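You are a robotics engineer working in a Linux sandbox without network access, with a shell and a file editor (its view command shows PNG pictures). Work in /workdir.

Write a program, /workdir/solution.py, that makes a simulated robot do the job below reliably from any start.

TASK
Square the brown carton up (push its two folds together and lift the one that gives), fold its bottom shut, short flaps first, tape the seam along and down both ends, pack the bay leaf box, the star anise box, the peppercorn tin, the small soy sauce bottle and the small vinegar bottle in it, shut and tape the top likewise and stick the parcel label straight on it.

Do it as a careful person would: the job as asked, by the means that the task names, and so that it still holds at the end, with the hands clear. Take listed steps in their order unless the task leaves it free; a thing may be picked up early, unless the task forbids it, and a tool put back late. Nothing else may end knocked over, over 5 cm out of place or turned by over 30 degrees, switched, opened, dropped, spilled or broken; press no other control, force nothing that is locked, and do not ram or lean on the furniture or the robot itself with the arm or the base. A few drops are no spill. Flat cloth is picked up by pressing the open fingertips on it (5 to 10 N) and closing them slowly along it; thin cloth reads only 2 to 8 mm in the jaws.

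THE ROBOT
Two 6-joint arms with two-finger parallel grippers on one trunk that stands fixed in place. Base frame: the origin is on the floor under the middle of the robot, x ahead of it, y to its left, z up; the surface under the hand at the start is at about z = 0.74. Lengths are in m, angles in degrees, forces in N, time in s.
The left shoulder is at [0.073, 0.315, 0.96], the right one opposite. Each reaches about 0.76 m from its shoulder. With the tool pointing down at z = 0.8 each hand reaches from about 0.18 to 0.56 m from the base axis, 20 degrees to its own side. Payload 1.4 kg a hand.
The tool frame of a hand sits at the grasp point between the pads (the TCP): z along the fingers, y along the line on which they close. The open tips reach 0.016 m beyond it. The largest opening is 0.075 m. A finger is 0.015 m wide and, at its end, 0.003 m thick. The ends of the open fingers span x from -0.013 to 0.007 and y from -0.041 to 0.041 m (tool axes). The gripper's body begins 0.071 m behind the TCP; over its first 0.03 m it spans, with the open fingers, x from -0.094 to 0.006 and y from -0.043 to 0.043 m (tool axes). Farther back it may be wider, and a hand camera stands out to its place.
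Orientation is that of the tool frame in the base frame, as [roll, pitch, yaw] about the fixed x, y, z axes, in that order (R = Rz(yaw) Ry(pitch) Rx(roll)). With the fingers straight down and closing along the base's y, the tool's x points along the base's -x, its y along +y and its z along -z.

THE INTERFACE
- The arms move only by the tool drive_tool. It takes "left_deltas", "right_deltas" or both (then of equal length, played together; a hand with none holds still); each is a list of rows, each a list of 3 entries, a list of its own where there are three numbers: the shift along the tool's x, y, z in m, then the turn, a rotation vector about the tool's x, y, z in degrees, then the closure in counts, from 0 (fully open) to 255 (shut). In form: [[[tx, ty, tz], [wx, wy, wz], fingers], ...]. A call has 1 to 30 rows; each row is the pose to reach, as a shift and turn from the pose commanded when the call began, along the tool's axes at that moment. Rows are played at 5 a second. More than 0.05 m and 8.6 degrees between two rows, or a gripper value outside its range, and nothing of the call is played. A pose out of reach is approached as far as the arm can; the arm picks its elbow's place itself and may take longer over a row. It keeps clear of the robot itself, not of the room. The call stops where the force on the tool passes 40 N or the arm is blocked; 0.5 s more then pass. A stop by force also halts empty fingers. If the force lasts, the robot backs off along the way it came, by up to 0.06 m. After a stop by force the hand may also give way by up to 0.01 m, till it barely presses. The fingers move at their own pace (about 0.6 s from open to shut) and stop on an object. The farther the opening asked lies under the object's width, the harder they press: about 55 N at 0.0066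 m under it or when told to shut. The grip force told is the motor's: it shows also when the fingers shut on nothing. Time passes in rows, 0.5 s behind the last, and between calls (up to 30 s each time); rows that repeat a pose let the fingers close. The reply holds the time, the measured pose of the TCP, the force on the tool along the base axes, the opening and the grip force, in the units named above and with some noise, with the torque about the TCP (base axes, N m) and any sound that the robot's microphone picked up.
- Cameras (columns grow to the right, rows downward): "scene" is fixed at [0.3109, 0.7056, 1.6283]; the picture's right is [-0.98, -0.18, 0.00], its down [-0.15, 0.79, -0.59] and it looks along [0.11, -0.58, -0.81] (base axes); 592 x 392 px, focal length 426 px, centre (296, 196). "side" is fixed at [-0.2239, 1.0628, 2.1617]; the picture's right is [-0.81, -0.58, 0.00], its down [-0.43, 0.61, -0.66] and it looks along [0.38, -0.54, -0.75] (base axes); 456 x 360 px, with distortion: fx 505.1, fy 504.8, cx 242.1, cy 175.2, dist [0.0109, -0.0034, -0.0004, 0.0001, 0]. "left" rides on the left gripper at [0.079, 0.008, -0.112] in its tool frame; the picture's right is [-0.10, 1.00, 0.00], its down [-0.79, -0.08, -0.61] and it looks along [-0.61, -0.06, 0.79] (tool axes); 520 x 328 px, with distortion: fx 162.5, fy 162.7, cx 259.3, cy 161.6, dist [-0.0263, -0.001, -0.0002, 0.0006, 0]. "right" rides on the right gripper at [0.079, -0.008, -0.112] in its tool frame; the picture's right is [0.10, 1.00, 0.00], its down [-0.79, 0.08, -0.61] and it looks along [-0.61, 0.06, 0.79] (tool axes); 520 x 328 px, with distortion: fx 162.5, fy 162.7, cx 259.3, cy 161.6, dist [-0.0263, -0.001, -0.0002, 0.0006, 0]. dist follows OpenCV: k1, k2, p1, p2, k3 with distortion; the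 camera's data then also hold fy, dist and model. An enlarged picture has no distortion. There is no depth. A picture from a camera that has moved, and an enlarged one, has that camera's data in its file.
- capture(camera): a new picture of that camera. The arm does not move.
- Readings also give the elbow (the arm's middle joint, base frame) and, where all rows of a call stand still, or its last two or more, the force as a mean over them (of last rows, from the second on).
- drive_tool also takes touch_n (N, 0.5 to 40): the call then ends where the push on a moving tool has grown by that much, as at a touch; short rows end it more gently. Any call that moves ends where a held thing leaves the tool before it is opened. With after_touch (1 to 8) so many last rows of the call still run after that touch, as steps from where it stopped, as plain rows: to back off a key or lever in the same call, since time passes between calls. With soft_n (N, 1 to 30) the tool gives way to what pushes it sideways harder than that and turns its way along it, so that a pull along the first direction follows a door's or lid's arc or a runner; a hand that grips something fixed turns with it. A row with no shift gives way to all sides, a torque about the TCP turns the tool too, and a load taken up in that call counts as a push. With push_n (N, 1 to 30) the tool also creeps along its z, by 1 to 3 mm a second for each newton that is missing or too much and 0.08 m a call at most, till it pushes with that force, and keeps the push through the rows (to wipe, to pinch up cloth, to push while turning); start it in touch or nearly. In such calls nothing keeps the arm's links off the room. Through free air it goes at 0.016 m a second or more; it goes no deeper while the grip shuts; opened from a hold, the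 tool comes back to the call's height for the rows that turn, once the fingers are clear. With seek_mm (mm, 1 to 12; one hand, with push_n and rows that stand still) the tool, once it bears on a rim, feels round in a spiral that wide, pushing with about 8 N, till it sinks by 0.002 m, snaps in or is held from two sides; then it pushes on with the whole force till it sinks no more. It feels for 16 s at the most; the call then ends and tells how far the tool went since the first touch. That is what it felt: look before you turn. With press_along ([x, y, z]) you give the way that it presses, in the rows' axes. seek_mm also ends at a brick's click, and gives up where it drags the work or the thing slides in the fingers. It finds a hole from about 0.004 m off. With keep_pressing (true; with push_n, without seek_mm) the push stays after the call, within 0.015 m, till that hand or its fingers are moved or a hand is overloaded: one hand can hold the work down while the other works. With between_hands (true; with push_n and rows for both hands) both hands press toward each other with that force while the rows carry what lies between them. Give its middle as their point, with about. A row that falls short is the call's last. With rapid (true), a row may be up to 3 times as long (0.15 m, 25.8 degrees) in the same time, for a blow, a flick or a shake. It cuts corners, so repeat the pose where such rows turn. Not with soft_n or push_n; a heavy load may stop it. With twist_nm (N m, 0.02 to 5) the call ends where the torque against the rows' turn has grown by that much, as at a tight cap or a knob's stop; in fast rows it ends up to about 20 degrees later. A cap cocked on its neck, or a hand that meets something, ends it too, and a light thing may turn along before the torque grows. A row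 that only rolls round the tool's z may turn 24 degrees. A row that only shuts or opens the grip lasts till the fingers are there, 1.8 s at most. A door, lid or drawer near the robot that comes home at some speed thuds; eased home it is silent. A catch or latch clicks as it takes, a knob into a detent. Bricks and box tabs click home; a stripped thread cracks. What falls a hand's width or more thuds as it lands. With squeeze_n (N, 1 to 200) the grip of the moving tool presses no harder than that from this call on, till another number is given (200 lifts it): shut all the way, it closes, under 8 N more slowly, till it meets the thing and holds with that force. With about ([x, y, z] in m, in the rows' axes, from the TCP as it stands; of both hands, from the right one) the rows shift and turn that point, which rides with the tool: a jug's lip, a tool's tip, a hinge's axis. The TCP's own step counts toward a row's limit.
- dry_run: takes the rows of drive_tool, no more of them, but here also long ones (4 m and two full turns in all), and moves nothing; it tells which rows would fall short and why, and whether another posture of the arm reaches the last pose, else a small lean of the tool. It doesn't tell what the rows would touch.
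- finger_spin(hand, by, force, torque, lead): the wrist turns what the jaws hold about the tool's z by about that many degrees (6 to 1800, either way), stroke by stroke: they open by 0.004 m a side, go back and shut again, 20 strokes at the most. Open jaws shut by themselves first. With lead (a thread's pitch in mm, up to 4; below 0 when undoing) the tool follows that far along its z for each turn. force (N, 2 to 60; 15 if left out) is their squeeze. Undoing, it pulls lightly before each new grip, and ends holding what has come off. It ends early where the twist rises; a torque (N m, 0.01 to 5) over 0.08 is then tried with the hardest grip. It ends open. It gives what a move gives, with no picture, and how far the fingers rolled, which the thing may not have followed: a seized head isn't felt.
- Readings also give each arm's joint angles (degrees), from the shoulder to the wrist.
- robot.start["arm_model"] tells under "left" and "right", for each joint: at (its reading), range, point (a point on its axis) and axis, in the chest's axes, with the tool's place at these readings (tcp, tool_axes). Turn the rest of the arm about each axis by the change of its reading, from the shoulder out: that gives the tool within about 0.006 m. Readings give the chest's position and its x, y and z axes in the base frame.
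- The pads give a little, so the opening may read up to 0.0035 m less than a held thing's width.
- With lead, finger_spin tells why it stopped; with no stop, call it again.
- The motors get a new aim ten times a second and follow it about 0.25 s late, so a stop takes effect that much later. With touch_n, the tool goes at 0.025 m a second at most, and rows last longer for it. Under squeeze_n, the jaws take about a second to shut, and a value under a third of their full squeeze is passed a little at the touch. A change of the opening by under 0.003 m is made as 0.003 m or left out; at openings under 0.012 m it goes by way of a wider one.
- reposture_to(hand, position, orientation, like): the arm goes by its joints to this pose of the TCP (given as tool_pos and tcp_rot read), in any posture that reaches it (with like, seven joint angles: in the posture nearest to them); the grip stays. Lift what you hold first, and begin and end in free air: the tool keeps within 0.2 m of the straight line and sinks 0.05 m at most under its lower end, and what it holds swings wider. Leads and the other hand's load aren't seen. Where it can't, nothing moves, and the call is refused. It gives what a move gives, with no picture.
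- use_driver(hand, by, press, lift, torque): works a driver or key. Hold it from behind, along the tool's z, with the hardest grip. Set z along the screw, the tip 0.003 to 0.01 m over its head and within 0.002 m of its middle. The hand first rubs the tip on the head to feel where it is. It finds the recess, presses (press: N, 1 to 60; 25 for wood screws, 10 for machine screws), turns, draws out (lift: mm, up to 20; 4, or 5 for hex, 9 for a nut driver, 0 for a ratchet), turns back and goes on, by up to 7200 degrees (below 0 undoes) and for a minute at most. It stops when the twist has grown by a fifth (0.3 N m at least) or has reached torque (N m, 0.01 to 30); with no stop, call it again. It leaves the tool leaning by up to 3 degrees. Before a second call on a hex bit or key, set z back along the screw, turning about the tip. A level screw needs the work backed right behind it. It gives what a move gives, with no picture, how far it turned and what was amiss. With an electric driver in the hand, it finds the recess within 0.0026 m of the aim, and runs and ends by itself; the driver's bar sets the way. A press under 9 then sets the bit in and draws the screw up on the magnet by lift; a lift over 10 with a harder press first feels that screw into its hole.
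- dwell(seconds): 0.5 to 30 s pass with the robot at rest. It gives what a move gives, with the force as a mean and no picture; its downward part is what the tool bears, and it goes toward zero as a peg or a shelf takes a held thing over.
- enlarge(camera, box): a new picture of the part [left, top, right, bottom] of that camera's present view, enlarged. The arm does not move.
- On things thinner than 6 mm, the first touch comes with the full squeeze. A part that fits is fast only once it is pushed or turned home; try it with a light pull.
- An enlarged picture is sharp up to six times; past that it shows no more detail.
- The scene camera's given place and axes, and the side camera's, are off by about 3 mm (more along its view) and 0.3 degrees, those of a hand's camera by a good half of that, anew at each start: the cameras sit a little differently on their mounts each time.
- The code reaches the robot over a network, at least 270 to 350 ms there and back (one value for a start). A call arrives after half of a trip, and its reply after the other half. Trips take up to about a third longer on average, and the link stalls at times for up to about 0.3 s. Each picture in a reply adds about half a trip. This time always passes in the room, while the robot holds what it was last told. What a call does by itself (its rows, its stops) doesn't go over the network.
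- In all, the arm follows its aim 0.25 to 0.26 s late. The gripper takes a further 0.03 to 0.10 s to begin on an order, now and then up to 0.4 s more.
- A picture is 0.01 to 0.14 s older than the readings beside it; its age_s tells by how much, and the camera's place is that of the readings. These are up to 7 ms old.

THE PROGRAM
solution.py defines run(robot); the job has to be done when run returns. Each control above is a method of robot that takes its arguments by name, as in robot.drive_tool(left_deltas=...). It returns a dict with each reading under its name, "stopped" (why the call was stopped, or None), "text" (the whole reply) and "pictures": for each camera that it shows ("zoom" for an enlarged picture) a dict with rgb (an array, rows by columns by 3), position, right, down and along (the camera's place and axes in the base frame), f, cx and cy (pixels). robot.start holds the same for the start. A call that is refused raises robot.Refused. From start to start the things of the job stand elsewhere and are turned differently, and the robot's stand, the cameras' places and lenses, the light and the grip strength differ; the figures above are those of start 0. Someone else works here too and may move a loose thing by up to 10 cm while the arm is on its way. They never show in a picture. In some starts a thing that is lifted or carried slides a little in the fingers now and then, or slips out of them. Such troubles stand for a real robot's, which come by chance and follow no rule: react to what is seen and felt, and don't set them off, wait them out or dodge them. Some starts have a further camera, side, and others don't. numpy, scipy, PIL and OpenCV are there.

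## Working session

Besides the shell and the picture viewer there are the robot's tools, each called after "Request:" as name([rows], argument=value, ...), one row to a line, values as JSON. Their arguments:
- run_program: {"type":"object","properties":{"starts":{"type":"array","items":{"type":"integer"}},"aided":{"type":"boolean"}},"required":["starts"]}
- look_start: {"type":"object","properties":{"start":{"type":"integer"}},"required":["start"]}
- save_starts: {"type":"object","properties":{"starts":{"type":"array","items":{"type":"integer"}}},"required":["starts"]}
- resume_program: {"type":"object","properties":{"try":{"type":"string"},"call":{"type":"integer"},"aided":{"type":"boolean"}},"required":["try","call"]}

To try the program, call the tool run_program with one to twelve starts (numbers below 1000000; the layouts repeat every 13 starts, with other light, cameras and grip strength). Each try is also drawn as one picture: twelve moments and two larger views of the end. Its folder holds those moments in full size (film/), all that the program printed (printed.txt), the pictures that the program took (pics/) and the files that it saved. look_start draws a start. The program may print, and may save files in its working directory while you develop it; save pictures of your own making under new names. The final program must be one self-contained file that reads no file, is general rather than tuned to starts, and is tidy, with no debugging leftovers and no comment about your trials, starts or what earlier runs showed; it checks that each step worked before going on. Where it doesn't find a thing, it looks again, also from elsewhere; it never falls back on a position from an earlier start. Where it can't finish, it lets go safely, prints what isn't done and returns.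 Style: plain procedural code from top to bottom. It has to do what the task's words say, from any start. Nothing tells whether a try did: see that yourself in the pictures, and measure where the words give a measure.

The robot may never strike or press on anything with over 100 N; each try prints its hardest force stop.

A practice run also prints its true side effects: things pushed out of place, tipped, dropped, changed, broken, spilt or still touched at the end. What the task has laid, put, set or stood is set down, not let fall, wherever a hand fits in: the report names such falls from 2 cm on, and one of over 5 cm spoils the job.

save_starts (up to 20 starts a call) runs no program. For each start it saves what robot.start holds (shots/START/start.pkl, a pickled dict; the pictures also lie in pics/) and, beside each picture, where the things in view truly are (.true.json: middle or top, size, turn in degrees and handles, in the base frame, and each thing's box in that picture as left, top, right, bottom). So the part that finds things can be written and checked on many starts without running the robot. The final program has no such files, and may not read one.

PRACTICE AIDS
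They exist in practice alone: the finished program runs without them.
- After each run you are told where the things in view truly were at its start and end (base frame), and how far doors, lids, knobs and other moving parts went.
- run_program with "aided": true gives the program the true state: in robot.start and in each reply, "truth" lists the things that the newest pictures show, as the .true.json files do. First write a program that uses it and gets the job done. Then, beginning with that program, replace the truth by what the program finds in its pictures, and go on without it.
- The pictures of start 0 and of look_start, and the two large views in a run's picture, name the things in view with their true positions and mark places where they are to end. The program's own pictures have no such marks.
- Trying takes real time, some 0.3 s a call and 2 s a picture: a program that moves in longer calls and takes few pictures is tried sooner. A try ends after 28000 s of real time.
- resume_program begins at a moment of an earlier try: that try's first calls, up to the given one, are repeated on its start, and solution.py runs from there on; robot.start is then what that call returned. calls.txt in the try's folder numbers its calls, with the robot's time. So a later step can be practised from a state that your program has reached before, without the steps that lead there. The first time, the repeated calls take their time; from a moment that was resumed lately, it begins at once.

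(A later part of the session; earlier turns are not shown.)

```bash
cd /workdir && cat exp/common.py
```

```text
TABLE=0.74
def tool(z, xdir):
    z=unit(z); x=unit(np.asarray(xdir,float)-z*np.dot(xdir,z))
    return np.column_stack([x,np.cross(z,x),z])
def tip(p,R,off=(-0.003,0,0.016)):
    return pose(np.asarray(p,float)-R@np.array(off),R)
def pushc(hand,T,f=(0,0,0)):
    return loaded(hand,T,[(T[:3,3],-np.asarray(f,float))])
def tips(tag,*hands):
    r=S['reply']
    log(f"[{tag}] t={r['time_s']}", *[f"{h} tip={apply(here(h),[-0.003,0,0.016])} lag={np.round((here(h)[:3,3]-S['cmd'][h][:3,3])*1000)} F={r[h+'_contact_force']} w={r[h+'_grip_width']}" for h in hands], [l for l in r['text'].split('\n') if not l.startswith(('left','right','chest','time'))] or '')
def ctr():
    out=[]
    for n,t in S['fresh'].items():
        if n=='brown carton': out.insert(0,f"c={t['centre']} yaw={t['yaw']} tilt={t['tilt']} z={t['foot_top_z']}")
        elif 'now' in t: out.append(''.join(w[0] for w in n.split()[2:]).replace('f','F',1 if 'front' in n else 0)+f"={t['now']:.0f}")
        elif 'carton' in n and 'inside' not in n: out.append(str(t))
    log('   truth', ' '.join(out))
def flat_frame():
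    t=S['truth']['brown carton']
    return pose([t['centre'][0],t['centre'][1],TABLE],rot(UP,t['yaw']+90))
def true_blocks():
    out=[block(np.eye(4),[0.22,-1,0.6],[1.2,1,TABLE])]
    for k,t in S['truth'].items():
        if 'size' in t and 'centre' in t and 'carton' not in k:
            h=np.array(t['size'])/2; out.append(block(pose(t['centre'],rot(UP,t['yaw'])),-h,h))
    out.append(block(pose([0.64,0.03,TABLE],rot([0,1,0],25)),[0,-0.2,0],[0.02,0.2,0.28]))
    return out
def pinchR(s,psi,eps,roll=0,Rc=np.eye(3)):
    e=np.array([math.cos(math.radians(eps)),0,-math.sin(math.radians(eps))])
    z=math.cos(math.radians(psi))*np.array([0,-s,0])+math.sin(math.radians(psi))*e
    return Rc@tool(z,e)@rot(UP,roll)
SIDES=(('left',1),('right',-1))
def both(goals,step=0.025,turn=7,**o):
    rs={h:route(h,g,step,turn) for h,g in goals.items()}
    return play(rs,**o)
def two(tag,p,r=0.22):
    shot(tag,'scene',p,r); a=dict(S['fresh']); shot(tag,'side',p,r*1.1); S['fresh']={**a,**S['fresh']}; log(tag); ctr()
def one(tag,cam,p,r=0.22):
    shot(tag,cam,p,r); log(tag); ctr()
def tipz(h): return apply(here(h),[-0.003,0,0.016])[2]-TABLE
def peek(cam='scene'):
    note_truth(S['robot'].capture(camera=cam))
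def shear():
    f=S['fresh']
    for n in ('left','right'):
        if f'brown carton {n} wall' in f: return f[f'brown carton {n} wall']['now']
    return 180-f['brown carton back wall']['now']
def square_up(hold=120,goal=0.45):
    robot=S['robot']; U=-0.02
    C=flat_frame(); Rc=C[:3,:3]; S['C']=C
    RL=Rc@tool([0.3,-0.9,-1],[-1,0,0]); RR=Rc@tool([0.3,0.65,-1],[-1,0,0])
    def L(v,w): return tip(apply(C,[U,v,w]),RL)
    def R(v,w): return tip(apply(C,[U,v,w]),RR)
    play({'left':route('left',[L(0.13,0.15),L(0.13,0.03)],0.025),'right':route('right',[R(-0.25,0.15),R(-0.27,0.03)],0.025)},{'left':SHUT,'right':SHUT})
    play({'left':route('left',[L(0.13,-0.006)],0.008),'right':route('right',[R(-0.275,-0.006)],0.008)}); tips('down','left','right')
    zl,zr=tipz('left'),tipz('right'); d=C[:3,1]; h=0.008
    play({'left':route('left',[L(0.125,zl+0.002),L(0.104,zl)],0.005),'right':route('right',[R(-0.275,zr+h+0.003),R(-0.266,zr+h+0.003)],0.005)})
    for k in range(3):
        go('right',moved(S['cmd']['right'],0.006*d+UP*(zr+h-tipz('right'))))
    log('h',tipz('right')-zr); tips('touch','left','right')
    sh=np.array([max(0,goal-C[0,3]),0,0])
    if sh[0]>0.005:
        play({h:route(h,[moved(S['cmd'][h],sh)],0.005) for h in HANDS})
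        go('right',moved(S['cmd']['right'],UP*(zr+h-tipz('right')))); log('h',tipz('right')-zr)
    TL,TR=here('left'),here('right')
    play({'left':route('left',[pushc('left',TL,-6*d-2*UP)],0.005),'right':route('right',[pushc('right',TR,7*d)],0.005)})
    for f in (13,18,24):
        play({'right':route('right',[pushc('right',moved(TR,0.035*UP+0.002*d),f*d-0.05*f*UP)],0.008),'left':route('left',[pushc('left',TL,-0.85*f*d-2*UP)],0.008)})
        peek(); th=shear(); log('f',f,th)
        if th>5: break
    def arc(a): return pose(TR[:3,3]+0.15*(1-math.cos(math.radians(a)))*d+(0.15*math.sin(math.radians(a))-0.005-0.012*min(a,90)/90)*UP,rot(Rc[:,0],min(a,70)*0.3)@TR[:3,:3])
    A=np.arange(17.5,124,2.5)
    path=[pushc('right',arc(a),max(3,8-a*0.05)*(d*math.cos(math.radians(min(a,40)*0.6))-UP*math.sin(math.radians(min(a,40)*0.6)))) for a in A]
    lpath=[pushc('left',tip(apply(TL,[-0.003,0,0.016]),rot(Rc[:,0],-np.clip(a-60,0,12))@TL[:3,:3]),-4*d-3*UP) for a in A]
    play({'right':path,'left':lpath}); tips('over','left','right'); peek(); ctr()
    for k in range(0,hold,30): robot.dwell(seconds=30)
    play({'right':[arc(a) for a in np.arange(115,35,-5)]}); peek(); ctr()
def other(h): return 'left' if h=='right' else 'right'
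def opening(h): return 0.075*(1-S['grip'][h]/255)
def travel(hand,T,blocks,grip=None,load=None,**o):
    w=max(opening(hand),0.075*(1-grip/255) if grip is not None else 0)
    path,room=passage(hand,S['cmd'][hand],T,blocks,outline(other(hand),S['cmd'][other(hand)]),w,load)
    if room<0.2: log('travel',hand,'room',round(room,2))
    return play({hand:path},None if grip is None else {hand:grip},**o)
def standing(xy,yaw,h=0.1265): return pose([xy[0],xy[1],TABLE+h],rot(UP,yaw))
def tipnow(h): return apply(here(h),TIP)
def along_plan(A,poses,a):
    k=int(np.clip(np.searchsorted(A,a)-1,0,len(A)-2))
    return blend(poses[k],poses[k+1],(a-A[k])/(A[k+1]-A[k]))
LIFT={'left':0.009,'right':0.002}
def press(B,jobs,off,Rs,look=True):
    """jobs: hand -> (flap, angle, along, radius, force in flap frame, hold); off: hand -> extra shift in the flap frame"""
    goals={}; want={}
    for h,(name,a,al,rad,f,hold) in jobs.items():
        Fr=flap_frame(B,name,a)[:3,:3]
        want[h]=on_flap(B,name,a,al,rad)+LIFT[h]*UP
        goals[h]=[moved(pushc(h,tip(want[h],Rs[h]),Fr@np.array(f,float)),Fr@off[h])]
    both(goals,step=0.008)
    s=''
    for h,(name,a,al,rad,f,hold) in jobs.items():
        e=flap_frame(B,name,a)[:3,:3].T@(tipnow(h)-want[h])
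        s+=f" {h[0]}{a} o={np.round(off[h]*1000)} e={np.round(e*1000)}"
        off[h]=np.clip(off[h]-e*([0.4,0,0.7] if hold else [0.4,0.8,0.5]),[-0.01,-0.035,-0.02],[0.01,0.02,0.02])
    if look: peek(); s+=' '+brief()
    log(s.replace('.','').replace('  ',' ') if 0 else ' '.join(s.replace('. ',' ').replace('.]',']').split()))
def lying(C): return C@pose([0,0,0.0785],rot([0,1,0],-90))
def flap_grip(name,along,beta,eps,flip,deep=0.012,a=0):
    R=rot([1,0,0],-eps)@aim([-math.sin(math.radians(beta)),0,-math.cos(math.radians(beta))],[0,flip,0])
    return flap_frame(np.eye(4),name,a)@pose([along,CARD/2,FLAP-deep],R)
def stand_path(c0,yaw0,c1,yaw1,n=30,lift=0.012,h0=0.0785,h1=0.1265):
    out=[]
    for i in range(n+1):
        s=i/n; a=90*s; sy=s*s*(3-2*s)
        h=h1*math.sin(math.radians(a))+h0*math.cos(math.radians(a))+lift*min(1,4*s)
        xy=np.array(c0[:2])+(np.array(c1[:2])-c0[:2])*s
        out.append(pose([*xy,TABLE+h],rot(UP,yaw0+(yaw1-yaw0)*sy)@rot([0,1,0],a-90)))
    return out
def true_standing(h=0.1265):
    peek(); t=S['truth']['brown carton inside']; return standing(t['top'],(t['yaw']+90+60)%180-60,h)
def fold_plan(B,lower,names,A,extra=(),rad=0.058):
    room=true_blocks(); paths={}
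    for h,s in SIDES:
        name=names[h]; short=name in HANDS; o=other(h); out=flap_frame(B,name,0)[:3,1]
        wall=block(standing(B[:2,3],0,B[2,3]-TABLE),[-0.3,-s*0.1,0.2],[0.3,s*0.0,0.5])
        stops=[(on_flap(B,name,max(a,0),0,rad,0.003+(0.035 if a<0 else 0))+LIFT[h]*UP,room+carton_blocks(B,(max(a,0),0) if short else (90,max(a,0)),lower)+[wall],outline(o,paths[o][i]) if o in paths else None) for i,a in enumerate(A)]
        paths[h],sc=plan(h,stops,lambda i,R:3*np.maximum(R[:,:,2]@out+0.35,0)**2,2.0); log(h,name,'score',round(sc,2),inverse(h,paths[h][0])[0].round(),inverse(h,paths[h][-1])[0].round(),paths[h][0][:3,2].round(2),paths[h][-1][:3,2].round(2))
    return paths
def fold_short(B,lower,look=True):
    A=[-12,0,20,45,70,90,110,125,140]; names={h:h for h in HANDS}
    P=fold_plan(B,lower,names,A); bl=true_blocks()+carton_blocks(B,(0,0),lower)
    for h in ('right','left'): travel(h,P[h][0],bl,grip=SHUT)
    o={h:np.zeros(3) for h in HANDS}
    for a in (0,10,20,30,42,54,66,78,92,106,120,134,138):
        f=np.interp(a,[0,10,40,75,100,140],[0,4.5,5.5,5.5,4.5,3.5])
        press(B,{h:(h,a,0,0.058,(0,-f,0),0) for h in HANDS},o,{h:along_plan(A,P[h],a)[:3,:3] for h in HANDS},look)
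    robot=S['robot']; robot.dwell(seconds=5)
    both({h:P[h][:2:-1]+[moved(P[h][3],[0,0,0.04])] for h in HANDS},step=0.015)
def fold_long(B,lower,look=True):
    A=[-12,0,20,45,70,90]; names=dict(left='far',right='near')
    P=fold_plan(B,lower,names,A); bl=true_blocks()+carton_blocks(B,(88,0),lower)
    R=lambda h,a: along_plan(A,P[h],a)[:3,:3]
    Rs=lambda l,r: dict(left=R('left',l),right=R('right',r))
    travel('right',tip(on_flap(B,'near',0,0,0.03,0.04),R('right',0)),bl); travel('left',P['left'][0],bl)
    o={h:np.zeros(3) for h in HANDS}; Z=(0,0,0); cs=lambda a: math.cos(math.radians(a))
    press(B,dict(left=('far',0,0,0.058,Z,0),right=('near',0,0,0.025,Z,0)),o,Rs(0,0),look)
    for a in (10,20,30,42,54,66,78,90): press(B,dict(left=('far',a,0,0.058,(0,-6,0),0),right=('near',0,0,0.025,(0,-5*cs(a),0),1)),o,Rs(a,0),look)
    o={h:np.zeros(3) for h in HANDS}
    go('right',tip(on_flap(B,'near',0,0,0.03,0.02),R('right',0)),tip(on_flap(B,'near',0,0,0.06,0.02),R('right',0)),step=0.015)
    press(B,dict(left=('far',90,0,0.058,(0,-11,0),1),right=('near',0,0,0.058,Z,0)),o,Rs(90,0),look)
    for a in (10,20,30,42,54,66,78,90,92): press(B,dict(left=('far',90,0,0.058,(0,-11,4*cs(a)),1),right=('near',a,0,0.058,(0,-6,0),0)),o,Rs(90,a),look)
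    S['robot'].dwell(seconds=5)
    play({h:[tip(on_flap(B,n,a,0,0.06,0.01)+LIFT[h]*UP,R(h,90)) for a in range(88,20,-6)] for h,n in names.items()})
def brief(end=None):
    f=S['fresh']; t=f.get('brown carton inside'); end=end or S.get('end','bottom')
    s=f"c={t['top'][:2]} y={t['yaw']+90:.0f} " if t else ''
    try: s+=f"sh={shear():.0f} "
    except Exception: pass
    return s+' '.join(f"{n[0]}={f[k]['now']:.0f}" for n in ('left','right','front','back') for k in [f'brown carton {n} {end} flap'] if k in f)
def heading2(B): return math.degrees(math.atan2(B[1,0],B[0,0]))
def wrench(hand,T,f=(0,0,0),m=(0,0,0)):
    q=inverse(hand,T)[0]; F,p,a=forward(hand,q)
    tau=np.cross(a,T[:3,3]-p)@np.asarray(f,float)+a@np.asarray(m,float)
    return forward(hand,q+np.degrees(tau/STIFF))[0]

def servo(goals,off,look=True,gain=0.7,tag=''):
    """goals: hand -> (T, force, moment, free direction or None)"""
    both({h:[moved(wrench(h,T,f,m),off[h])] for h,(T,f,m,free) in goals.items()},step=0.008)
    s=tag
    for h,(T,f,m,free) in goals.items():
        e=tipnow(h)-apply(T,TIP); s+=f" {h[0]} o={np.round(off[h]*1000)} e={np.round(e*1000)}"
        if free is not None: e=e-free*(e@free)
        off[h]=np.clip(off[h]-gain*e,-0.03,0.03)
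    if look: peek(); s+=' '+brief()
    log(' '.join(s.replace('. ',' ').replace('.]',']').split()))
def tip_plan(h,B,name,A,upper,lower,balls,rad=0.058,along=0,opening=0.0):
    room=true_blocks(); out=flap_frame(B,name,0)[:3,1]
    stops=[(on_flap(B,name,max(a,0),along,rad,0.003+(0.035 if a<0 else 0))+LIFT[h]*UP,room+carton_blocks(B,{**upper,name:max(a,0)},lower),balls) for a in A]
    P,sc=plan(h,stops,lambda i,R:3*np.maximum(R[:,:,2]@out+0.35,0)**2,2.0,opening)
    log(h,name,'score',round(sc,2),inverse(h,P[0])[0].round(),inverse(h,P[-1])[0].round())
    return P
def brace_plan(h,B,name,upper,lower,balls,rad=-0.012):
    room=true_blocks()+carton_blocks(B,upper,lower); F=flap_frame(B,name,0); out=F[:3,1]
    stops=[(on_flap(B,name,0,0,rad,o)+LIFT[h]*UP,room,balls) for o in (0.04,0.003)]
    P,sc=plan(h,stops,lambda i,R:3*np.maximum(R[:,:,2]@out+0.5,0)**2,3.0)
    log(h,'brace',name,'score',round(sc,2),inverse(h,P[1])[0].round(),P[1][:3,2].round(2))
    return P
def push_at(h,B,name,a,R,f,rad=0.058,along=0):
    return tip(on_flap(B,name,a,along,rad)+LIFT[h]*UP,R),-f*flap_frame(B,name,a)[:3,1],(0,0,0),None
def pad_plan(h,B,name,A,upper,lower,balls,rad=0.058,along=0,w=0.04,room=None):
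    room=true_blocks() if room is None else room; out=flap_frame(B,name,0)[:3,1]
    k=3*list(FLAPS).index(name)
    def around(a):
        bl=carton_blocks(B,upper,lower); F=flap_frame(B,name,max(a,0))
        return room+bl[:k]+bl[k+2:]+[block(F,[-0.1,-0.02,0.004],[0.1,-0.01,0.07])]
    stops=[(on_flap(B,name,max(a,0),along,rad,0.001+(0.018 if a<0 else 0))+LIFT[h]*UP,around(a),balls) for a in A]
    point=lambda R: TIP+np.outer(np.sign(R[:,:,1]@out),[0,w/2,0])
    def wish(i,R):
        square=1-np.abs(R[:,:,1]@out)
        return (6 if A[i]<50 else 1.5)*square**2+3*np.maximum(R[:,:,2]@out+0.1,0)
    P,sc=plan(h,stops,wish,2.0,w,point,lambda R: np.abs(R[:,:,1]@out)>0.55)
    return P,sc
def pinch_score(h,B,name,along,beta,flip,a,upper,lower,balls=None,room=(),w=0.004):
    T=B@flap_grip(name,along,beta,0,flip,0.015,a)
    bl=carton_blocks(B,{**upper,name:a},lower); del bl[3*list(FLAPS).index(name)+1]
    return T,ease(h,T[None,:3,3],T[None,:3,:3],bl+list(room),balls,w)[0]

Z3=(0,0,0)
def pad_fold(h,B,name,up,lower,held,Theld,steps,force,A,c,w=0.04,along=0.0):
    """h pushes a flap with a pad while the other hand holds the far flap at Theld"""
    P,sc=pad_plan(h,B,name,A,up,lower,outline(held,Theld),w=w,along=along); log(h,name,'score',round(sc,2),P[1][:3,2].round(2),P[1][:3,1].round(2))
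    out=flap_frame(B,name,0)[:3,1]; sgn=np.sign(P[1][:3,1]@out)
    travel(h,moved(P[0],0.04*UP),true_blocks()+carton_blocks(B,up,lower),grip=counts(w)); go(h,P[0],step=0.012)
    off={h:np.zeros(3),held:S['cmd'][held][:3,3]-Theld[:3,3]}
    for a in steps:
        R=along_plan(A,P,a)[:3,:3]; T=moved(tip(on_flap(B,name,a,along,0.058,0.001)+LIFT[h]*UP,R),-sgn*R[:,1]*w/2)
        f=-np.interp(a,*force)*flap_frame(B,name,a)[:3,1]; flat=f*[1,1,0]
        servo({h:(T,f,Z3,None),held:(Theld,-2*UP-flat,Z3,UP)},off,tag=f'{name[0]}{a}')
        if a in (45,steps[-1]): shot(f'{name}{a}','scene',c,0.22)
    S['robot'].dwell(seconds=2)
    back=[T for T,a in zip(P,A) if 20<a<steps[-1]][::-1]
    both({h:back[:2 if steps[-1]>100 else 9]+[moved(back[1],0.06*UP)],held:[Theld]},step=0.015); peek(); log(brief())
SHORT=((0,12,24,36,48,62,76,90,105,120,134,146,150),([0,12,40,75,100,140],[0,1.5,6.5,6.5,5,5.5]),[-12,0,25,55,75,95,120,145])
LEVEL=((0,12,24,36,48,62,76,90,98),([0,12,40,75,100,140],[0,1.5,6.5,6.5,5,5.5]),[-12,0,25,55,75,98])
LONG=((0,12,24,36,48,62,76,90,96),([0,12,24,40,75,100],[0.5,3.5,6,7.5,7.5,7.5]),[-12,0,25,55,75,92])
def robot_wait(t): S['reply']=S['robot'].dwell(seconds=t)
def lifted(h,T): return moved(T,LIFT[h]*UP)
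def pad_plan(h,B,name,A,upper,lower,balls,rad,along=0,w=0.04,room=None):
    room=true_blocks() if room is None else room; out=flap_frame(B,name,0)[:3,1]; k=3*list(FLAPS).index(name); bl=carton_blocks(B,upper,lower)
    around=lambda a: room+bl[:k]+bl[k+2:]+[block(flap_frame(B,name,max(a,0)),[-0.1,-0.02,0.004],[0.1,-0.012,0.07])]
    stops=[(on_flap(B,name,max(a,0),along,rad(a),0.001+(0.018 if a<0 else 0))+LIFT[h]*UP,around(a),balls) for a in A]
    point=lambda R: TIP+np.outer(np.sign(R[:,:,1]@out),[0,w/2,0])
    def wish(i,R):
        square=1-np.abs(R[:,:,1]@out); lean=-R[:,:,2]@out
        return (6 if A[i]<50 else 0)*square**2+3*np.maximum(0.1-lean,0)+(6*np.maximum(lean-0.3,0) if A[i]>110 else 0)
    return plan(h,stops,wish,1.0,w,point,lambda R: R[:,:,1]@out*np.sign(rot(UP,heading(h,B[:3,3]))[:,1]@out)>-0.05 if name in HANDS else np.abs(R[:,:,1]@out)>0.55,0.035)
def pad_fold(h,B,name,up,lower,held,Theld,steps,force,A,c,w=0.04,along=0.0,pinched=False,leave=True,wait=2):
    """h pushes a flap with a pad while the other hand holds at Theld"""
    rad=lambda a: np.interp(a,[90,140],[0.053,0.043])
    P,sc=pad_plan(h,B,name,A,up,lower,outline(held,Theld),rad,w=w,along=along); log(h,name,'score',round(sc,2),P[1][:3,2].round(2),P[1][:3,1].round(2),P[-1][:3,2].round(2),P[-1][:3,1].round(2))
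    out=flap_frame(B,name,0)[:3,1]; sgn=np.sign(P[1][:3,1]@out)
    if pinched: fingers(h,counts(w)); go(h,P[0],step=0.012)
    else: travel(h,moved(P[0],0.045*UP),true_blocks()+carton_blocks(B,up,lower),grip=counts(w)); go(h,P[0],step=0.012)
    off={h:np.zeros(3),held:S['cmd'][held][:3,3]-Theld[:3,3]}
    for a in steps:
        R=along_plan(A,P,min(a,A[-1]))[:3,:3]; T=moved(tip(on_flap(B,name,a,along,rad(a),0.001)+LIFT[h]*UP,R),-sgn*R[:,1]*w/2)
        f=-np.interp(a,*force)*flap_frame(B,name,a)[:3,1]; flat=f*[1,1,0]
        servo({h:(T,f,Z3,None),held:(Theld,-2*UP-flat,Z3,UP)},off,tag=f'{name[0]}{a}')
        if a==76 and max(t['now'] for n,t in S['fresh'].items() if 'flap' in n and {'near':'front','far':'back'}.get(name,name) in n or 'now' in t and 0) <25: raise SystemExit
    shot(f'{name}{a}','side' if 'side' in S['fixed'] else 'scene',c,0.22)
    if leave:
        S['robot'].dwell(seconds=wait)
        back=[T for T,a in zip(P,A) if 50<a<steps[-1]][::-1]
        both({h:back+[moved(back[-1],0.07*UP)],held:[Theld]},step=0.015); peek(); log(brief())
def pinch(h,B,G,bl,squeeze=30):
    T=lifted(h,B@G); travel(h,T@pose([0,0,-0.055]),bl,grip=counts(0.045)); go(h,T,step=0.012); settle(h,T); fingers(h,SHUT,squeeze_n=squeeze); log(h,'pinch',width(h)); return T
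def holdR(B,t=38): return B[:3,:3]@aim([0,-math.sin(math.radians(t)),-math.cos(math.radians(t))],[1,0,0])
def roof(B,al=0.04,t=38,up=None,lower=(0,0),force=18,look=True):
    R=holdR(B,t); at=lambda z: lifted('left',tip(apply(B,[0,al,0.054+z]),R))
    travel('left',at(0.095),true_blocks()+carton_blocks(B,up,lower),grip=OPEN); go('left',at(0.06),step=0.015); settle('left',at(0.06))
    off={'left':np.zeros(3)}
    for z,f in ((0.04,2),(0.03,7),(0.02,11),(0.01,14),(0.0,force),(0.0,force)):
        servo({'left':(at(z),-f*UP,Z3,UP if z==0 else None)},off,look,tag=f'roof{z}')
def tip_fold(h,B,name,up,lower,held,Theld,steps,force,A,c,along=0.0,leave=True,wait=2,rad=0.058):
    P=tip_plan(h,B,name,A,up,lower,outline(held,Theld),rad,along)
    travel(h,P[0],true_blocks()+carton_blocks(B,up,lower),grip=SHUT)
    off={h:np.zeros(3),held:S['cmd'][held][:3,3]-Theld[:3,3]}
    for a in steps:
        job=push_at(h,B,name,a,along_plan(A,P,min(a,A[-1]))[:3,:3],np.interp(a,*force),rad,along)
        servo({h:job,held:(Theld,-2*UP-job[1]*[1,1,0],Z3,UP)},off,tag=f'{name[0]}{a}')
        if a==76 and max(t['now'] for n,t in S['fresh'].items() if 'flap' in n and {'near':'front','far':'back'}.get(name,name) in n or 'now' in t and 0) <25: raise SystemExit
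    shot(f'{name}{a}','scene',c,0.22)
    if leave:
        S['robot'].dwell(seconds=wait)
        back=[T for T,a in zip(P,A) if 20<a<steps[-1]][::-1]
        both({h:back+[moved(back[-1],0.03*UP)],held:[Theld]},step=0.015); peek(); log(brief())
def tip_plan(h,B,name,A,upper,lower,balls,rad=0.058,along=0,opening=0.0,room=None):
    room=true_blocks() if room is None else room
    stops=[(on_flap(B,name,max(a,0),along,rad,0.003+(0.035 if a<0 else 0))+LIFT[h]*UP,room+carton_blocks(B,{**upper,name:max(a,0)},lower),balls) for a in A]
    def wish(i,R):
        F=flap_frame(B,name,max(A[i],0)); t=R[:,:,2]@F[:3,:3]
        return 20*np.maximum(-t[:,2],0)**2+1.0*t[:,0]**2+3*np.maximum(t[:,1]+0.35,0)**2
    P,sc=plan(h,stops,wish,2.0,opening)
    log(h,name,'score',round(sc,2),inverse(h,P[0])[0].round(),inverse(h,P[-1])[0].round(),P[0][:3,2].round(2),P[-1][:3,2].round(2))
    return P
def corner_grip(name,beta,flip,a,side=1,al=0.092,rad=0.056):
    s=side*(1 if name=='near' else -1)
    return flap_grip(name,s*al,s*beta,0,flip,FLAP-rad,a)
def roll_flap(B,name,F,angles,off,B1=None,down=3.0):
    for i,a in enumerate(angles):
        Bs=B if B1 is None else blend(B,B1,(i+1)/len(angles))
        tau=min(0.4,0.015*a) if a>=S.get('maxa',0) else max(0,0.4-0.0125*(S['maxa']-a)); S['maxa']=max(a,S.get('maxa',0))
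        f=down*tau/0.4
        servo({'left':(lifted('left',Bs@F(a)),-f*UP,flap_frame(Bs,name,a)[:3,0]*(tau-f*0.056*math.sin(math.radians(a))),UP)},off,tag=f'{name}{a}')

def gun_grip(flip,pitch,x=-0.066): return pose([x,-0.017,-0.003],leaning(0,pitch,180 if flip else 0))
GUN_BALLS=np.vstack([beads([-0.14,-0.017,0],[-0.04,-0.017,0],0.017),[[0.039+0.027*math.cos(a),0.01+0.027*math.sin(a),0,0.029] for a in np.arange(6)*math.pi/3],[[0.1415,-0.0505,z,0.012] for z in (-0.017,0,0.017)],[[0.105,-0.025,z,0.018] for z in (-0.011,0.011)]])
def gun_load(grip,slack=0.0):
    return np.column_stack([apply(inv(grip),GUN_BALLS[:,:3]),GUN_BALLS[:,3],np.full(len(GUN_BALLS),slack)])
def taping(B,y,z,alpha,x=0.0):
    return B@gun_at([x,y,z],-90,alpha)
def gun_wrench(G,grip,push=(0,0,0)):
    T=G@grip; W=np.array([0,0,4.0]); f=W+push
    return wrench('right',T,f,np.cross(apply(G,[0.02,0,-0.003])-T[:3,3],W)+np.cross(apply(G,ROLLER)-T[:3,3],push))
def gun_blocks(G): return [block(G,[-0.1535,-0.028,-0.018],[-0.026,-0.006,0.018]),block(G,[-0.03,-0.045,-0.029],[0.092,0.063,0.029]),block(G,[0.09,-0.063,-0.029],[0.154,-0.01,0.029])]
def gun_truth():
    peek(); t=S['truth']['red tape gun']; return pose([*t['centre'][:2],0.769],rot(UP,t['yaw']))
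def room_no_gun():
    keep=S['truth'].pop('red tape gun'); bl=true_blocks(); S['truth']['red tape gun']=keep; return bl
def take_gun(G,grip,bl):
    T=lifted('right',G@grip); travel('right',T@pose([0,0,-0.07]),bl+gun_blocks(G),grip=counts(0.06)); go('right',T,step=0.015); settle('right',T); fingers('right',SHUT,squeeze_n=200); log('gun',width('right'))
def carry_gun(G,grip,push=(0,0,0),step=0.02): go('right',*[lifted('right',gun_wrench(g,grip,np.array(push,float))) for g in G],step=step,turn=6)
def gun_err(grip):
    G=moved(here('right'),-LIFT['right']*UP)@inv(grip); t=S['fresh'].get('red tape gun')
    log('  gun read',G[:3,3].round(3),'nose',G[:3,0].round(2),'n',G[:3,2].round(2),'true',t and (t['centre'],t['yaw'],t['tilt']),'w',width('right'))
def said(): return ' '.join(l for l in S['reply']['text'].split('\n') if not l.startswith(('left','right','chest','time')))
def true_roller(B,g):
    t=S['fresh'].get('red tape gun')
    if not t: return None
    G=here('right')@inv(g); c=np.array(t['centre']); d=np.array(t['handles'][0])-c
    R=Rot.align_vectors([unit(d),G[:3,2]],[unit([-0.094,-0.017,0]),[0,0,1]],[100,1])[0].as_matrix()
    return apply(inv(B),c+R@ROLLER)
def roll_to(B,g,y,z,alpha,push,off,free=None,x=0.0,step=0.008,look=True):
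    G=taping(B,y,z,alpha,x); R=B[:3,:3]
    go('right',moved(lifted('right',gun_wrench(G,g,R@np.array(push,float))),R@off),step=step,turn=4)
    now=apply(inv(B)@moved(here('right'),-LIFT['right']*UP)@inv(g),ROLLER); e=now-[x,y,z]
    q=inverse('right',S['cmd']['right'])[0]; qm=inverse('right',here('right'))[0]; F,p,a=forward('right',qm); Gm=F@inv(g)
    tau=STIFF*np.radians(q-qm)-np.cross(a,apply(Gm,[0.02,0,-0.003])-p)@[0,0,4.0]; J=np.cross(a,apply(Gm,ROLLER)-p); w=1/np.array([0.7,0.7,0.7,0.1,0.1,0.1])
    f=R.T@np.linalg.lstsq(J*w[:,None],tau*w,rcond=None)[0]
    s=f"y={y:.3f} z={z:.3f} a={alpha} o={np.round(off*1000)} e={np.round(e*1000)} f={f.round(1)} {said()}"
    if free is not None: e=e-unit(free)*(e@unit(free))
    off[:]=np.clip(off-0.7*e,-0.04,0.04)
    if look:
        peek('side'); s+=' '+brief().split(' sh')[0]; p=true_roller(B,g)
        if p is not None: s+=f" true={np.round(1000*p)}"
    log(' '.join(s.replace('. ',' ').replace('.]',']').split()))
```

```bash
cd /workdir && cat exp/f12.py; echo ------; cat exp/g4.py; echo ------; cat exp/g5.py; echo -----; cat exp/g7.py; cat mk.sh last.sh; cat tmp/lay.py
```

```text
def run(robot):
    resume(robot,'049_start13'); lower=(0,0)
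    B=standing((0.41,0.0),8); c=B[:3,3]+[0,0,0.05]; peek(); log(brief()); up=dict(left=0,right=0,far=0,near=0)
    bl=lambda: true_blocks()+carton_blocks(B,up,lower)
    pad_fold('left',B,'left',up,lower,'right',here('right'),*SHORT,c,pinched=True,along=-0.028,wait=10); up['left']=88
    B=true_standing(); F=lambda a: corner_grip('far',80,1,a); T=pinch('left',B,F(0),bl(),55); shot('pinch','side',c,0.22)
    pad_fold('right',B,'right',up,lower,'left',here('left'),*LEVEL,c,pinched=True,along=0.028,leave=False); up['right']=88
    off={'left':np.zeros(3)}; S['maxa']=0
    roll_flap(B,'far',F,(12,24,36,45),off)
    shot('far45','side',c,0.22); go('right',moved(S['cmd']['right'],[0,-0.02,0.09]),step=0.015); up['far']=45
    travel('right',pose([0.33,-0.3,0.98],leaning(0,10)),bl(),grip=OPEN)
    roll_flap(B,'far',F,(56,66,76,80),off); shot('far80','side',c,0.22); robot_wait(10)
    roll_flap(B,'far',F,(62,46),off)
    fingers('left',counts(0.025)); go('left',S['cmd']['left']@pose([0,0,-0.055]),step=0.015); shot('far','side',c,0.22); log(brief())
    B=true_standing(); F=lambda a: corner_grip('near',80,-1,a); T=pinch('left',B,F(0),bl(),55); shot('pinch','side',c,0.22)
    off={'left':np.zeros(3)}; S['maxa']=0
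    roll_flap(B,'near',F,(12,24,36,48,58,68,76,80),off); shot('near80','side',c,0.22); robot_wait(10)
    roll_flap(B,'near',F,(62,46),off); B1=standing((0.45,-0.06),22)
    roll_flap(B,'near',F,(46,46,46),off,B1)
    fingers('left',counts(0.025)); go('left',S['cmd']['left']@pose([0,0,-0.055]),step=0.015); shot('near','side',c,0.22); log(brief()); up['near']=45
    B=true_standing(); roof(B,up=up); two('roof',c)
------

def run(robot):
    resume(robot,'055_start13'); B=true_standing(); c=B[:3,3]+[0,0,0.05]
    bl=room_no_gun()+carton_blocks(B,(90,90),(0,0))
    G=gun_truth(); g0=gun_grip(0,30); take_gun(G,g0,bl)
    G1=pose([0.367,-0.30,0.769],rot(UP,-65))
    carry_gun([moved(G,0.025*UP),moved(G1,0.025*UP),moved(G1,0.004*UP)],g0); go('right',lifted('right',moved(G1,-0.002*UP)@g0),step=0.005)
    fingers('right',counts(0.06)); go('right',S['cmd']['right']@pose([0,0,-0.08]),step=0.02)
    shot('turned','side',G1[:3,3],0.25); gun_err(g0)
    G=gun_truth(); g1=gun_grip(1,10); take_gun(G,g1,bl); shot('regrasp','side',G1[:3,3],0.25); gun_err(g1)
    carry_gun([moved(G,0.07*UP)],g1); shot('lift','side',G1[:3,3],0.25); gun_err(g1)
    G2=taping(B,-0.17,0.0,88)
    travel('right',lifted('right',gun_wrench(G2,g1)),bl,load=gun_load(g1))
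    two('ready',apply(B,[0,-0.12,0.1]),0.25); gun_err(g1); shot('hand','right')
------

def run(robot):
    resume(robot,'056_start13'); B=true_standing(); g=gun_grip(1,10); off=np.zeros(3); c=apply(B,[0,-0.11,0.05]); Y=0.1255; Z=0.066
    lo={'left':np.zeros(3)}
    for t,al,w,f in ((42,0.05,0.065,17),(46,0.06,0.055,16),(48,0.07,0.045,14),(48,0.08,0.045,14)):
        S['grip']['left']=counts(w); T=lifted('left',tip(apply(B,[0,al,0.054]),holdR(B,t))); servo({'left':(T,-f*UP,Z3,UP)},lo,tag=f'lean{t}')
    log(inverse('left',T))
    roll_to(B,g,-0.15,0.008,88,Z3,off); roll_to(B,g,-0.125,0.008,88,Z3,off)
    roll_to(B,g,-Y+0.008,0.008,88,(0,3,0),off,(0,1,0))
    for z in (0.025,0.04,0.055,0.067,0.078): roll_to(B,g,-Y+0.008,z,88,(0,3,3),off,(0,1,0))
    shot('edge','side',c,0.12)
    roll_to(B,g,-0.09,0.078,85,(0,3,0),off,UP)
    for y,a in ((-0.075,80),(-0.055,75),(-0.035,75),(-0.015,75)): roll_to(B,g,y,Z+0.006,a,(0,3,-5),off,UP)
    two('top',c,0.13); shot('lefthand','left')
-----

def run(robot):
    resume(robot,'062_start13'); B=true_standing(); g=gun_grip(1,10); off=np.array([0.003,0,-0.003]); c=apply(B,[0,-0.06,0.08]); Y=0.1255; Z=0.066
    roll_to(B,g,-0.09,0.09,70,Z3,off); x=-true_roller(B,g)[0]
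    roll_to(B,g,-0.09,0.09,70,Z3,off,x=x); roll_to(B,g,-0.09,0.075,70,Z3,off,x=x)
    for f in (0,1,2,3,4,5):
        roll_to(B,g,-0.09,0.070,70,(0,0,-f),off,UP,x,look=False);  roll_to(B,g,-0.075,0.070,70,(0,0,-f),off,UP,x)
    roll_to(B,g,-0.05,0.070,70,(0,0,-f),off,UP,x)
    two('end',c,0.12)
#!/bin/bash
cd /workdir; cat src/base.py src/kin.py src/move.py src/dbg.py src/body.py src/box.py src/gun0.py exp/common.py "$@" > solution.py; python3 -m py_compile solution.py
#!/bin/bash
d=$(ls -d /workdir/runs/* | sort -V | tail -1); echo $d; cat $d/log.txt; rm -f /workdir/tmp/m?.jpg; cp $d/m*.jpg /workdir/tmp/ 2>/dev/null; tail -n 5 $d/printed.txt | cut -c1-300; date +%T
exec(open('/workdir/tmp/lib.py').read())
def layout(n):
    D={}
    for f in glob.glob(f'/workdir/shots/{n}/pics/*.true.json'):
        for t in json.load(open(f))['things']: D[t['name']]=t
    if 'brown carton' not in D:
        t=D['brown carton inside']; D['brown carton']=dict(centre=list(np.round(np.array(t['top'])+rot(UP,t['yaw']+90)@[0.044,0,-0.076],3)),yaw=t['yaw'])
    return D
if __name__=='__main__':
  ims=[]
  for n in range(13):
    D=layout(n); s=pickle.load(open(f'/workdir/shots/{n}/start.pkl','rb'))
    im=np.full((330,480,3),255,np.uint8)
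    def px(p): return (int(240-p[1]*350),int(320-p[0]*350))
    def rect(c,size,yaw,col):
        P=[np.array(c[:2])+(rot(UP,yaw)@np.array([a*size[0]/2,b*size[1]/2,0]))[:2] for a,b in((1,1),(1,-1),(-1,-1),(-1,1))]
        cv2.polylines(im,[np.array([px(p) for p in P])],True,col,1)
    for k,t in D.items():
        if 'size' in t and 'centre' in t and 'carton' not in k: rect(t['centre'],t['size'],t['yaw'],(200,0,0))
    t=D['brown carton']; R=rot(UP,t['yaw']+90); rect(t['centre'],[0.22,0.253],t['yaw'],(0,100,200)); rect(np.array(t['centre'])-0.075*R[:,1],[0.37,0.253],t['yaw'],(0,160,250))
    for y in (0.3,-0.3): cv2.circle(im,px((0.06,y)),4,(0,0,0),-1); cv2.circle(im,px((0.06,y)),int(0.47*350),(200,200,200),1)
    cv2.putText(im,f"{n} z0={t['centre'][2]} chest={s['chest position']}",(4,14),0,0.4,(0,0,0),1)
    ims.append(im)
    print(n,t['centre'],t['yaw']+90,'gun',[(t['centre'][:2],t['yaw']) for k,t in D.items() if 'gun' in k],'tray' ,D.get('goods tray',{}).get('centre'),D.get('bay leaf box',{}).get('yaw'),list(s['pictures']),np.round(s['pictures']['scene']['position'],2))
  ims+=[np.zeros_like(im)]*3
  cv2.imwrite('/workdir/tmp/a.png',np.vstack([np.hstack(ims[i:i+4]) for i in range(0,16,4)]))
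```

View /workdir/start0/pics/000_scene.png

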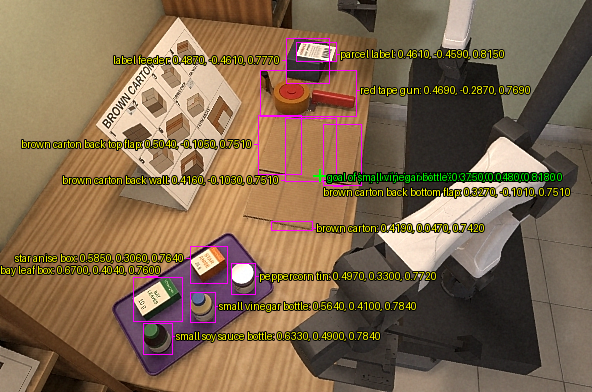

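```bash
cd /workdir && cat tmp/lib.py | head -70; ls shots/3/pics; python3 -c "
import json
d=json.load(open('shots/3/pics/000_right.true.json')); print({k:v for k,v in d.items() if k!='things'})
for t in d['things']: print(t)
print(open('shots/3/pics/000_right.json').read())
"
```

```text
import pickle,sys
exec(open('/workdir/src/base.py').read())
exec(open('/workdir/src/kin.py').read())
st=pickle.load(open('/workdir/shots/0/start.pkl','rb'))
load_arms(st)
import json,glob
def loadpic(path):
    c=json.load(open(path.replace('.png','.json')))
    c={k:(np.array(v) if isinstance(v,list) else v) for k,v in c.items()}
    c['rgb']=cv2.imread(path)[...,::-1].copy()
    return c
def ray_(c,u,v):
    return c['along']+c['right']*(u-c['cx'])/c['f']+c['down']*(v-c['cy'])/c['f']
def onz(c,u,v,z):
    d=ray_(c,u,v); return c['position']+d*(z-c['position'][2])/d[2]
def proj_(c,P):
    d=np.asarray(P,float)-c['position']; z=d@c['along']
    x,y=d@c['right']/z,d@c['down']/z
    if 'dist' in c:
        k1,k2,p1,p2,k3=c['dist']; r2=x*x+y*y; s=1+k1*r2+k2*r2*r2
        x,y=x*s+2*p1*x*y+p2*(r2+2*x*x),y*s+p1*(r2+2*y*y)+2*p2*x*y
    return np.stack([c['cx']+c['f']*x,c['cy']+c.get('fy',c['f'])*y],-1)
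def ortho_(c,T,xr,yr,res):
    xs=np.arange(xr[0],xr[1],res); ys=np.arange(yr[1],yr[0],-res)
    X,Y=np.meshgrid(xs,ys); P=apply(T,np.stack([X,Y,0*X],-1))
    uv=proj_(c,P).astype(np.float32)
    return cv2.remap(c['rgb'],uv[...,0],uv[...,1],cv2.INTER_CUBIC)
def grid(im,xr,yr,res,step=0.02):
    im=np.ascontiguousarray(im)
    for x in np.arange(math.ceil(xr[0]/step)*step,xr[1],step):
        u=int(round((x-xr[0])/res)); im[::4,min(u,im.shape[1]-1)]=(0,255,255); cv2.putText(im,f'{x*1000:.0f}',(u+1,10),0,0.35,(255,255,255),1)
    for y in np.arange(math.ceil(yr[0]/step)*step,yr[1],step):
        v=int(round((yr[1]-y)/res)); im[min(v,im.shape[0]-1),::4]=(0,255,255); cv2.putText(im,f'{y*1000:.0f}',(1,v-1),0,0.35,(255,255,255),1)
    return im
log=print
exec(open('/workdir/src/move.py').read()); exec(open("/workdir/src/body.py").read()); exec(open("/workdir/src/box.py").read()); exec(open('/workdir/src/gun0.py').read()); exec(open('/workdir/exp/common.py').read())
000_left.json
000_left.png
000_left.true.json
000_right.json
000_right.png
000_right.true.json
000_scene.json
000_scene.png
000_scene.true.json
000_side.json
000_side.png
000_side.true.json
{'time_s': 0.0}
{'name': 'bay leaf box', 'centre': [0.612, 0.527, 0.76], 'size': [0.048, 0.085, 0.032], 'yaw': 118.0, 'tilt': 0, 'foot_top_z': [0.744, 0.776], 'box': [390, 188, 414, 210]}
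{'name': 'brown carton inside', 'top': [0.365, 0.2, 0.818], 'size': [0.208, 0.138], 'yaw': -90.0}
{'name': 'star anise box', 'centre': [0.497, 0.467, 0.764], 'size': [0.045, 0.065, 0.04], 'yaw': 118.0, 'tilt': 0, 'foot_top_z': [0.744, 0.784], 'box': [393, 162, 422, 189]}
{'name': 'peppercorn tin', 'centre': [0.423, 0.521, 0.772], 'size': [0.05, 0.05, 0.056], 'yaw': 118.0, 'tilt': 0, 'foot_top_z': [0.744, 0.8], 'box': [425, 145, 463, 172]}
{'name': 'small soy sauce bottle', 'centre': [0.609, 0.62, 0.784], 'size': [0.044, 0.044, 0.081], 'yaw': 118.0, 'tilt': 0, 'foot_top_z': [0.744, 0.825], 'box': [416, 190, 446, 216]}
{'name': 'small vinegar bottle', 'centre': [0.516, 0.571, 0.784], 'size': [0.044, 0.044, 0.081], 'yaw': 118.0, 'tilt': 0, 'foot_top_z': [0.744, 0.825], 'box': [421, 171, 456, 198]}
{'name': 'parcel label', 'centre': [0.444, -0.31, 0.815], 'size': [0.076, 0.114, 0.0], 'yaw': -90.0, 'tilt': 0, 'foot_top_z': [0.814, 0.816], 'box': [84, 149, 141, 187]}
{'name': 'brown carton back bottom flap', 'centre': [0.321, 0.05, 0.751], 'handles': [[0.291, 0.014, 0.751]], 'moves': 'turns', 'axis': [0.0, -1.0, 0.0], 'pivot': [0.359, 0.05, 0.751], 'now': 0.0, 'shut_open': [90.0, 0.0], 'box': [223, 91, 327, 128]}
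{'name': 'brown carton back wall', 'centre': [0.41, 0.05, 0.751], 'moves': 'turns', 'axis': [-1.0, 0.0, 0.0], 'pivot': [0.41, -0.06, 0.749], 'now': 178.0, 'shut_open': [90.0, 0.0], 'box': [225, 125, 320, 162]}
{'name': 'brown carton front bottom flap', 'centre': [0.321, 0.2, 0.742], 'handles': [[0.291, 0.236, 0.742]], 'moves': 'turns', 'axis': [0.0, 1.0, 0.0], 'pivot': [0.359, 0.2, 0.742], 'now': 0.0, 'shut_open': [90.0, 0.0], 'box': [296, 93, 392, 128]}
{'name': 'red tape gun', 'centre': [0.43, -0.16, 0.769], 'size': [0.307, 0.125, 0.058], 'yaw': 0.0, 'tilt': 0, 'foot_top_z': [0.74, 0.798], 'handles': [[0.336, -0.177, 0.769]], 'box': [149, 86, 205, 175]}
{'name': 'brown carton left bottom flap', 'centre': [0.325, 0.235, 0.748], 'handles': [[0.295, 0.211, 0.749]], 'moves': 'turns', 'axis': [0.0, -1.0, 0.03], 'pivot': [0.363, 0.235, 0.748], 'now': 0.0, 'shut_open': [90.0, 0.0], 'box': [319, 98, 392, 131]}
{'name': 'brown carton back top flap', 'centre': [0.499, 0.05, 0.751], 'handles': [[0.529, 0.05, 0.751]], 'moves': 'turns', 'axis': [0.0, 1.0, 0.0], 'pivot': [0.461, 0.05, 0.751], 'now': 0.0, 'shut_open': [90.0, 0.0], 'box': [230, 161, 299, 181]}
{'name': 'brown carton left wall', 'centre': [0.41, 0.235, 0.748], 'moves': 'turns', 'axis': [-1.0, 0.0, 0.0], 'pivot': [0.41, 0.16, 0.749], 'now': 2.0, 'shut_open': [90.0, 0.0], 'box': [312, 130, 377, 161]}
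{'name': 'brown carton front top flap', 'centre': [0.499, 0.2, 0.742], 'handles': [[0.529, 0.2, 0.742]], 'moves': 'turns', 'axis': [0.0, -1.0, 0.0], 'pivot': [0.461, 0.2, 0.742], 'now': 0.0, 'shut_open': [90.0, 0.0]}
{'name': 'brown carton left top flap', 'centre': [0.495, 0.235, 0.748], 'handles': [[0.525, 0.235, 0.748]], 'moves': 'turns', 'axis': [0.0, 1.0, -0.03], 'pivot': [0.457, 0.235, 0.748], 'now': 0.0, 'shut_open': [90.0, 0.0], 'box': [318, 161, 359, 179]}
{"position": [0.1922, -0.0071, 1.0995], "right": [-0.1041, 0.9946, -0.0005], "down": [0.7916, 0.0832, 0.6054], "along": [0.6021, 0.0626, -0.7959], "f": 162.5, "cx": 259.3, "cy": 161.6, "fy": 162.7, "dist": [-0.0263, -0.001, -0.0002, 0.0006, 0], "model": "radial", "age_s": 0.034}
```

```bash
cd /workdir && python3 -c "
import cv2,numpy as np
ims=[cv2.resize(cv2.imread(f'shots/{n}/pics/000_scene.png'),(444,294),interpolation=cv2.INTER_AREA) for n in range(1,13)]
cv2.imwrite('tmp/a.jpg',np.vstack([np.hstack(ims[i:i+4]) for i in range(0,12,4)]),[1,92])
"
```

```text
(no output)
```

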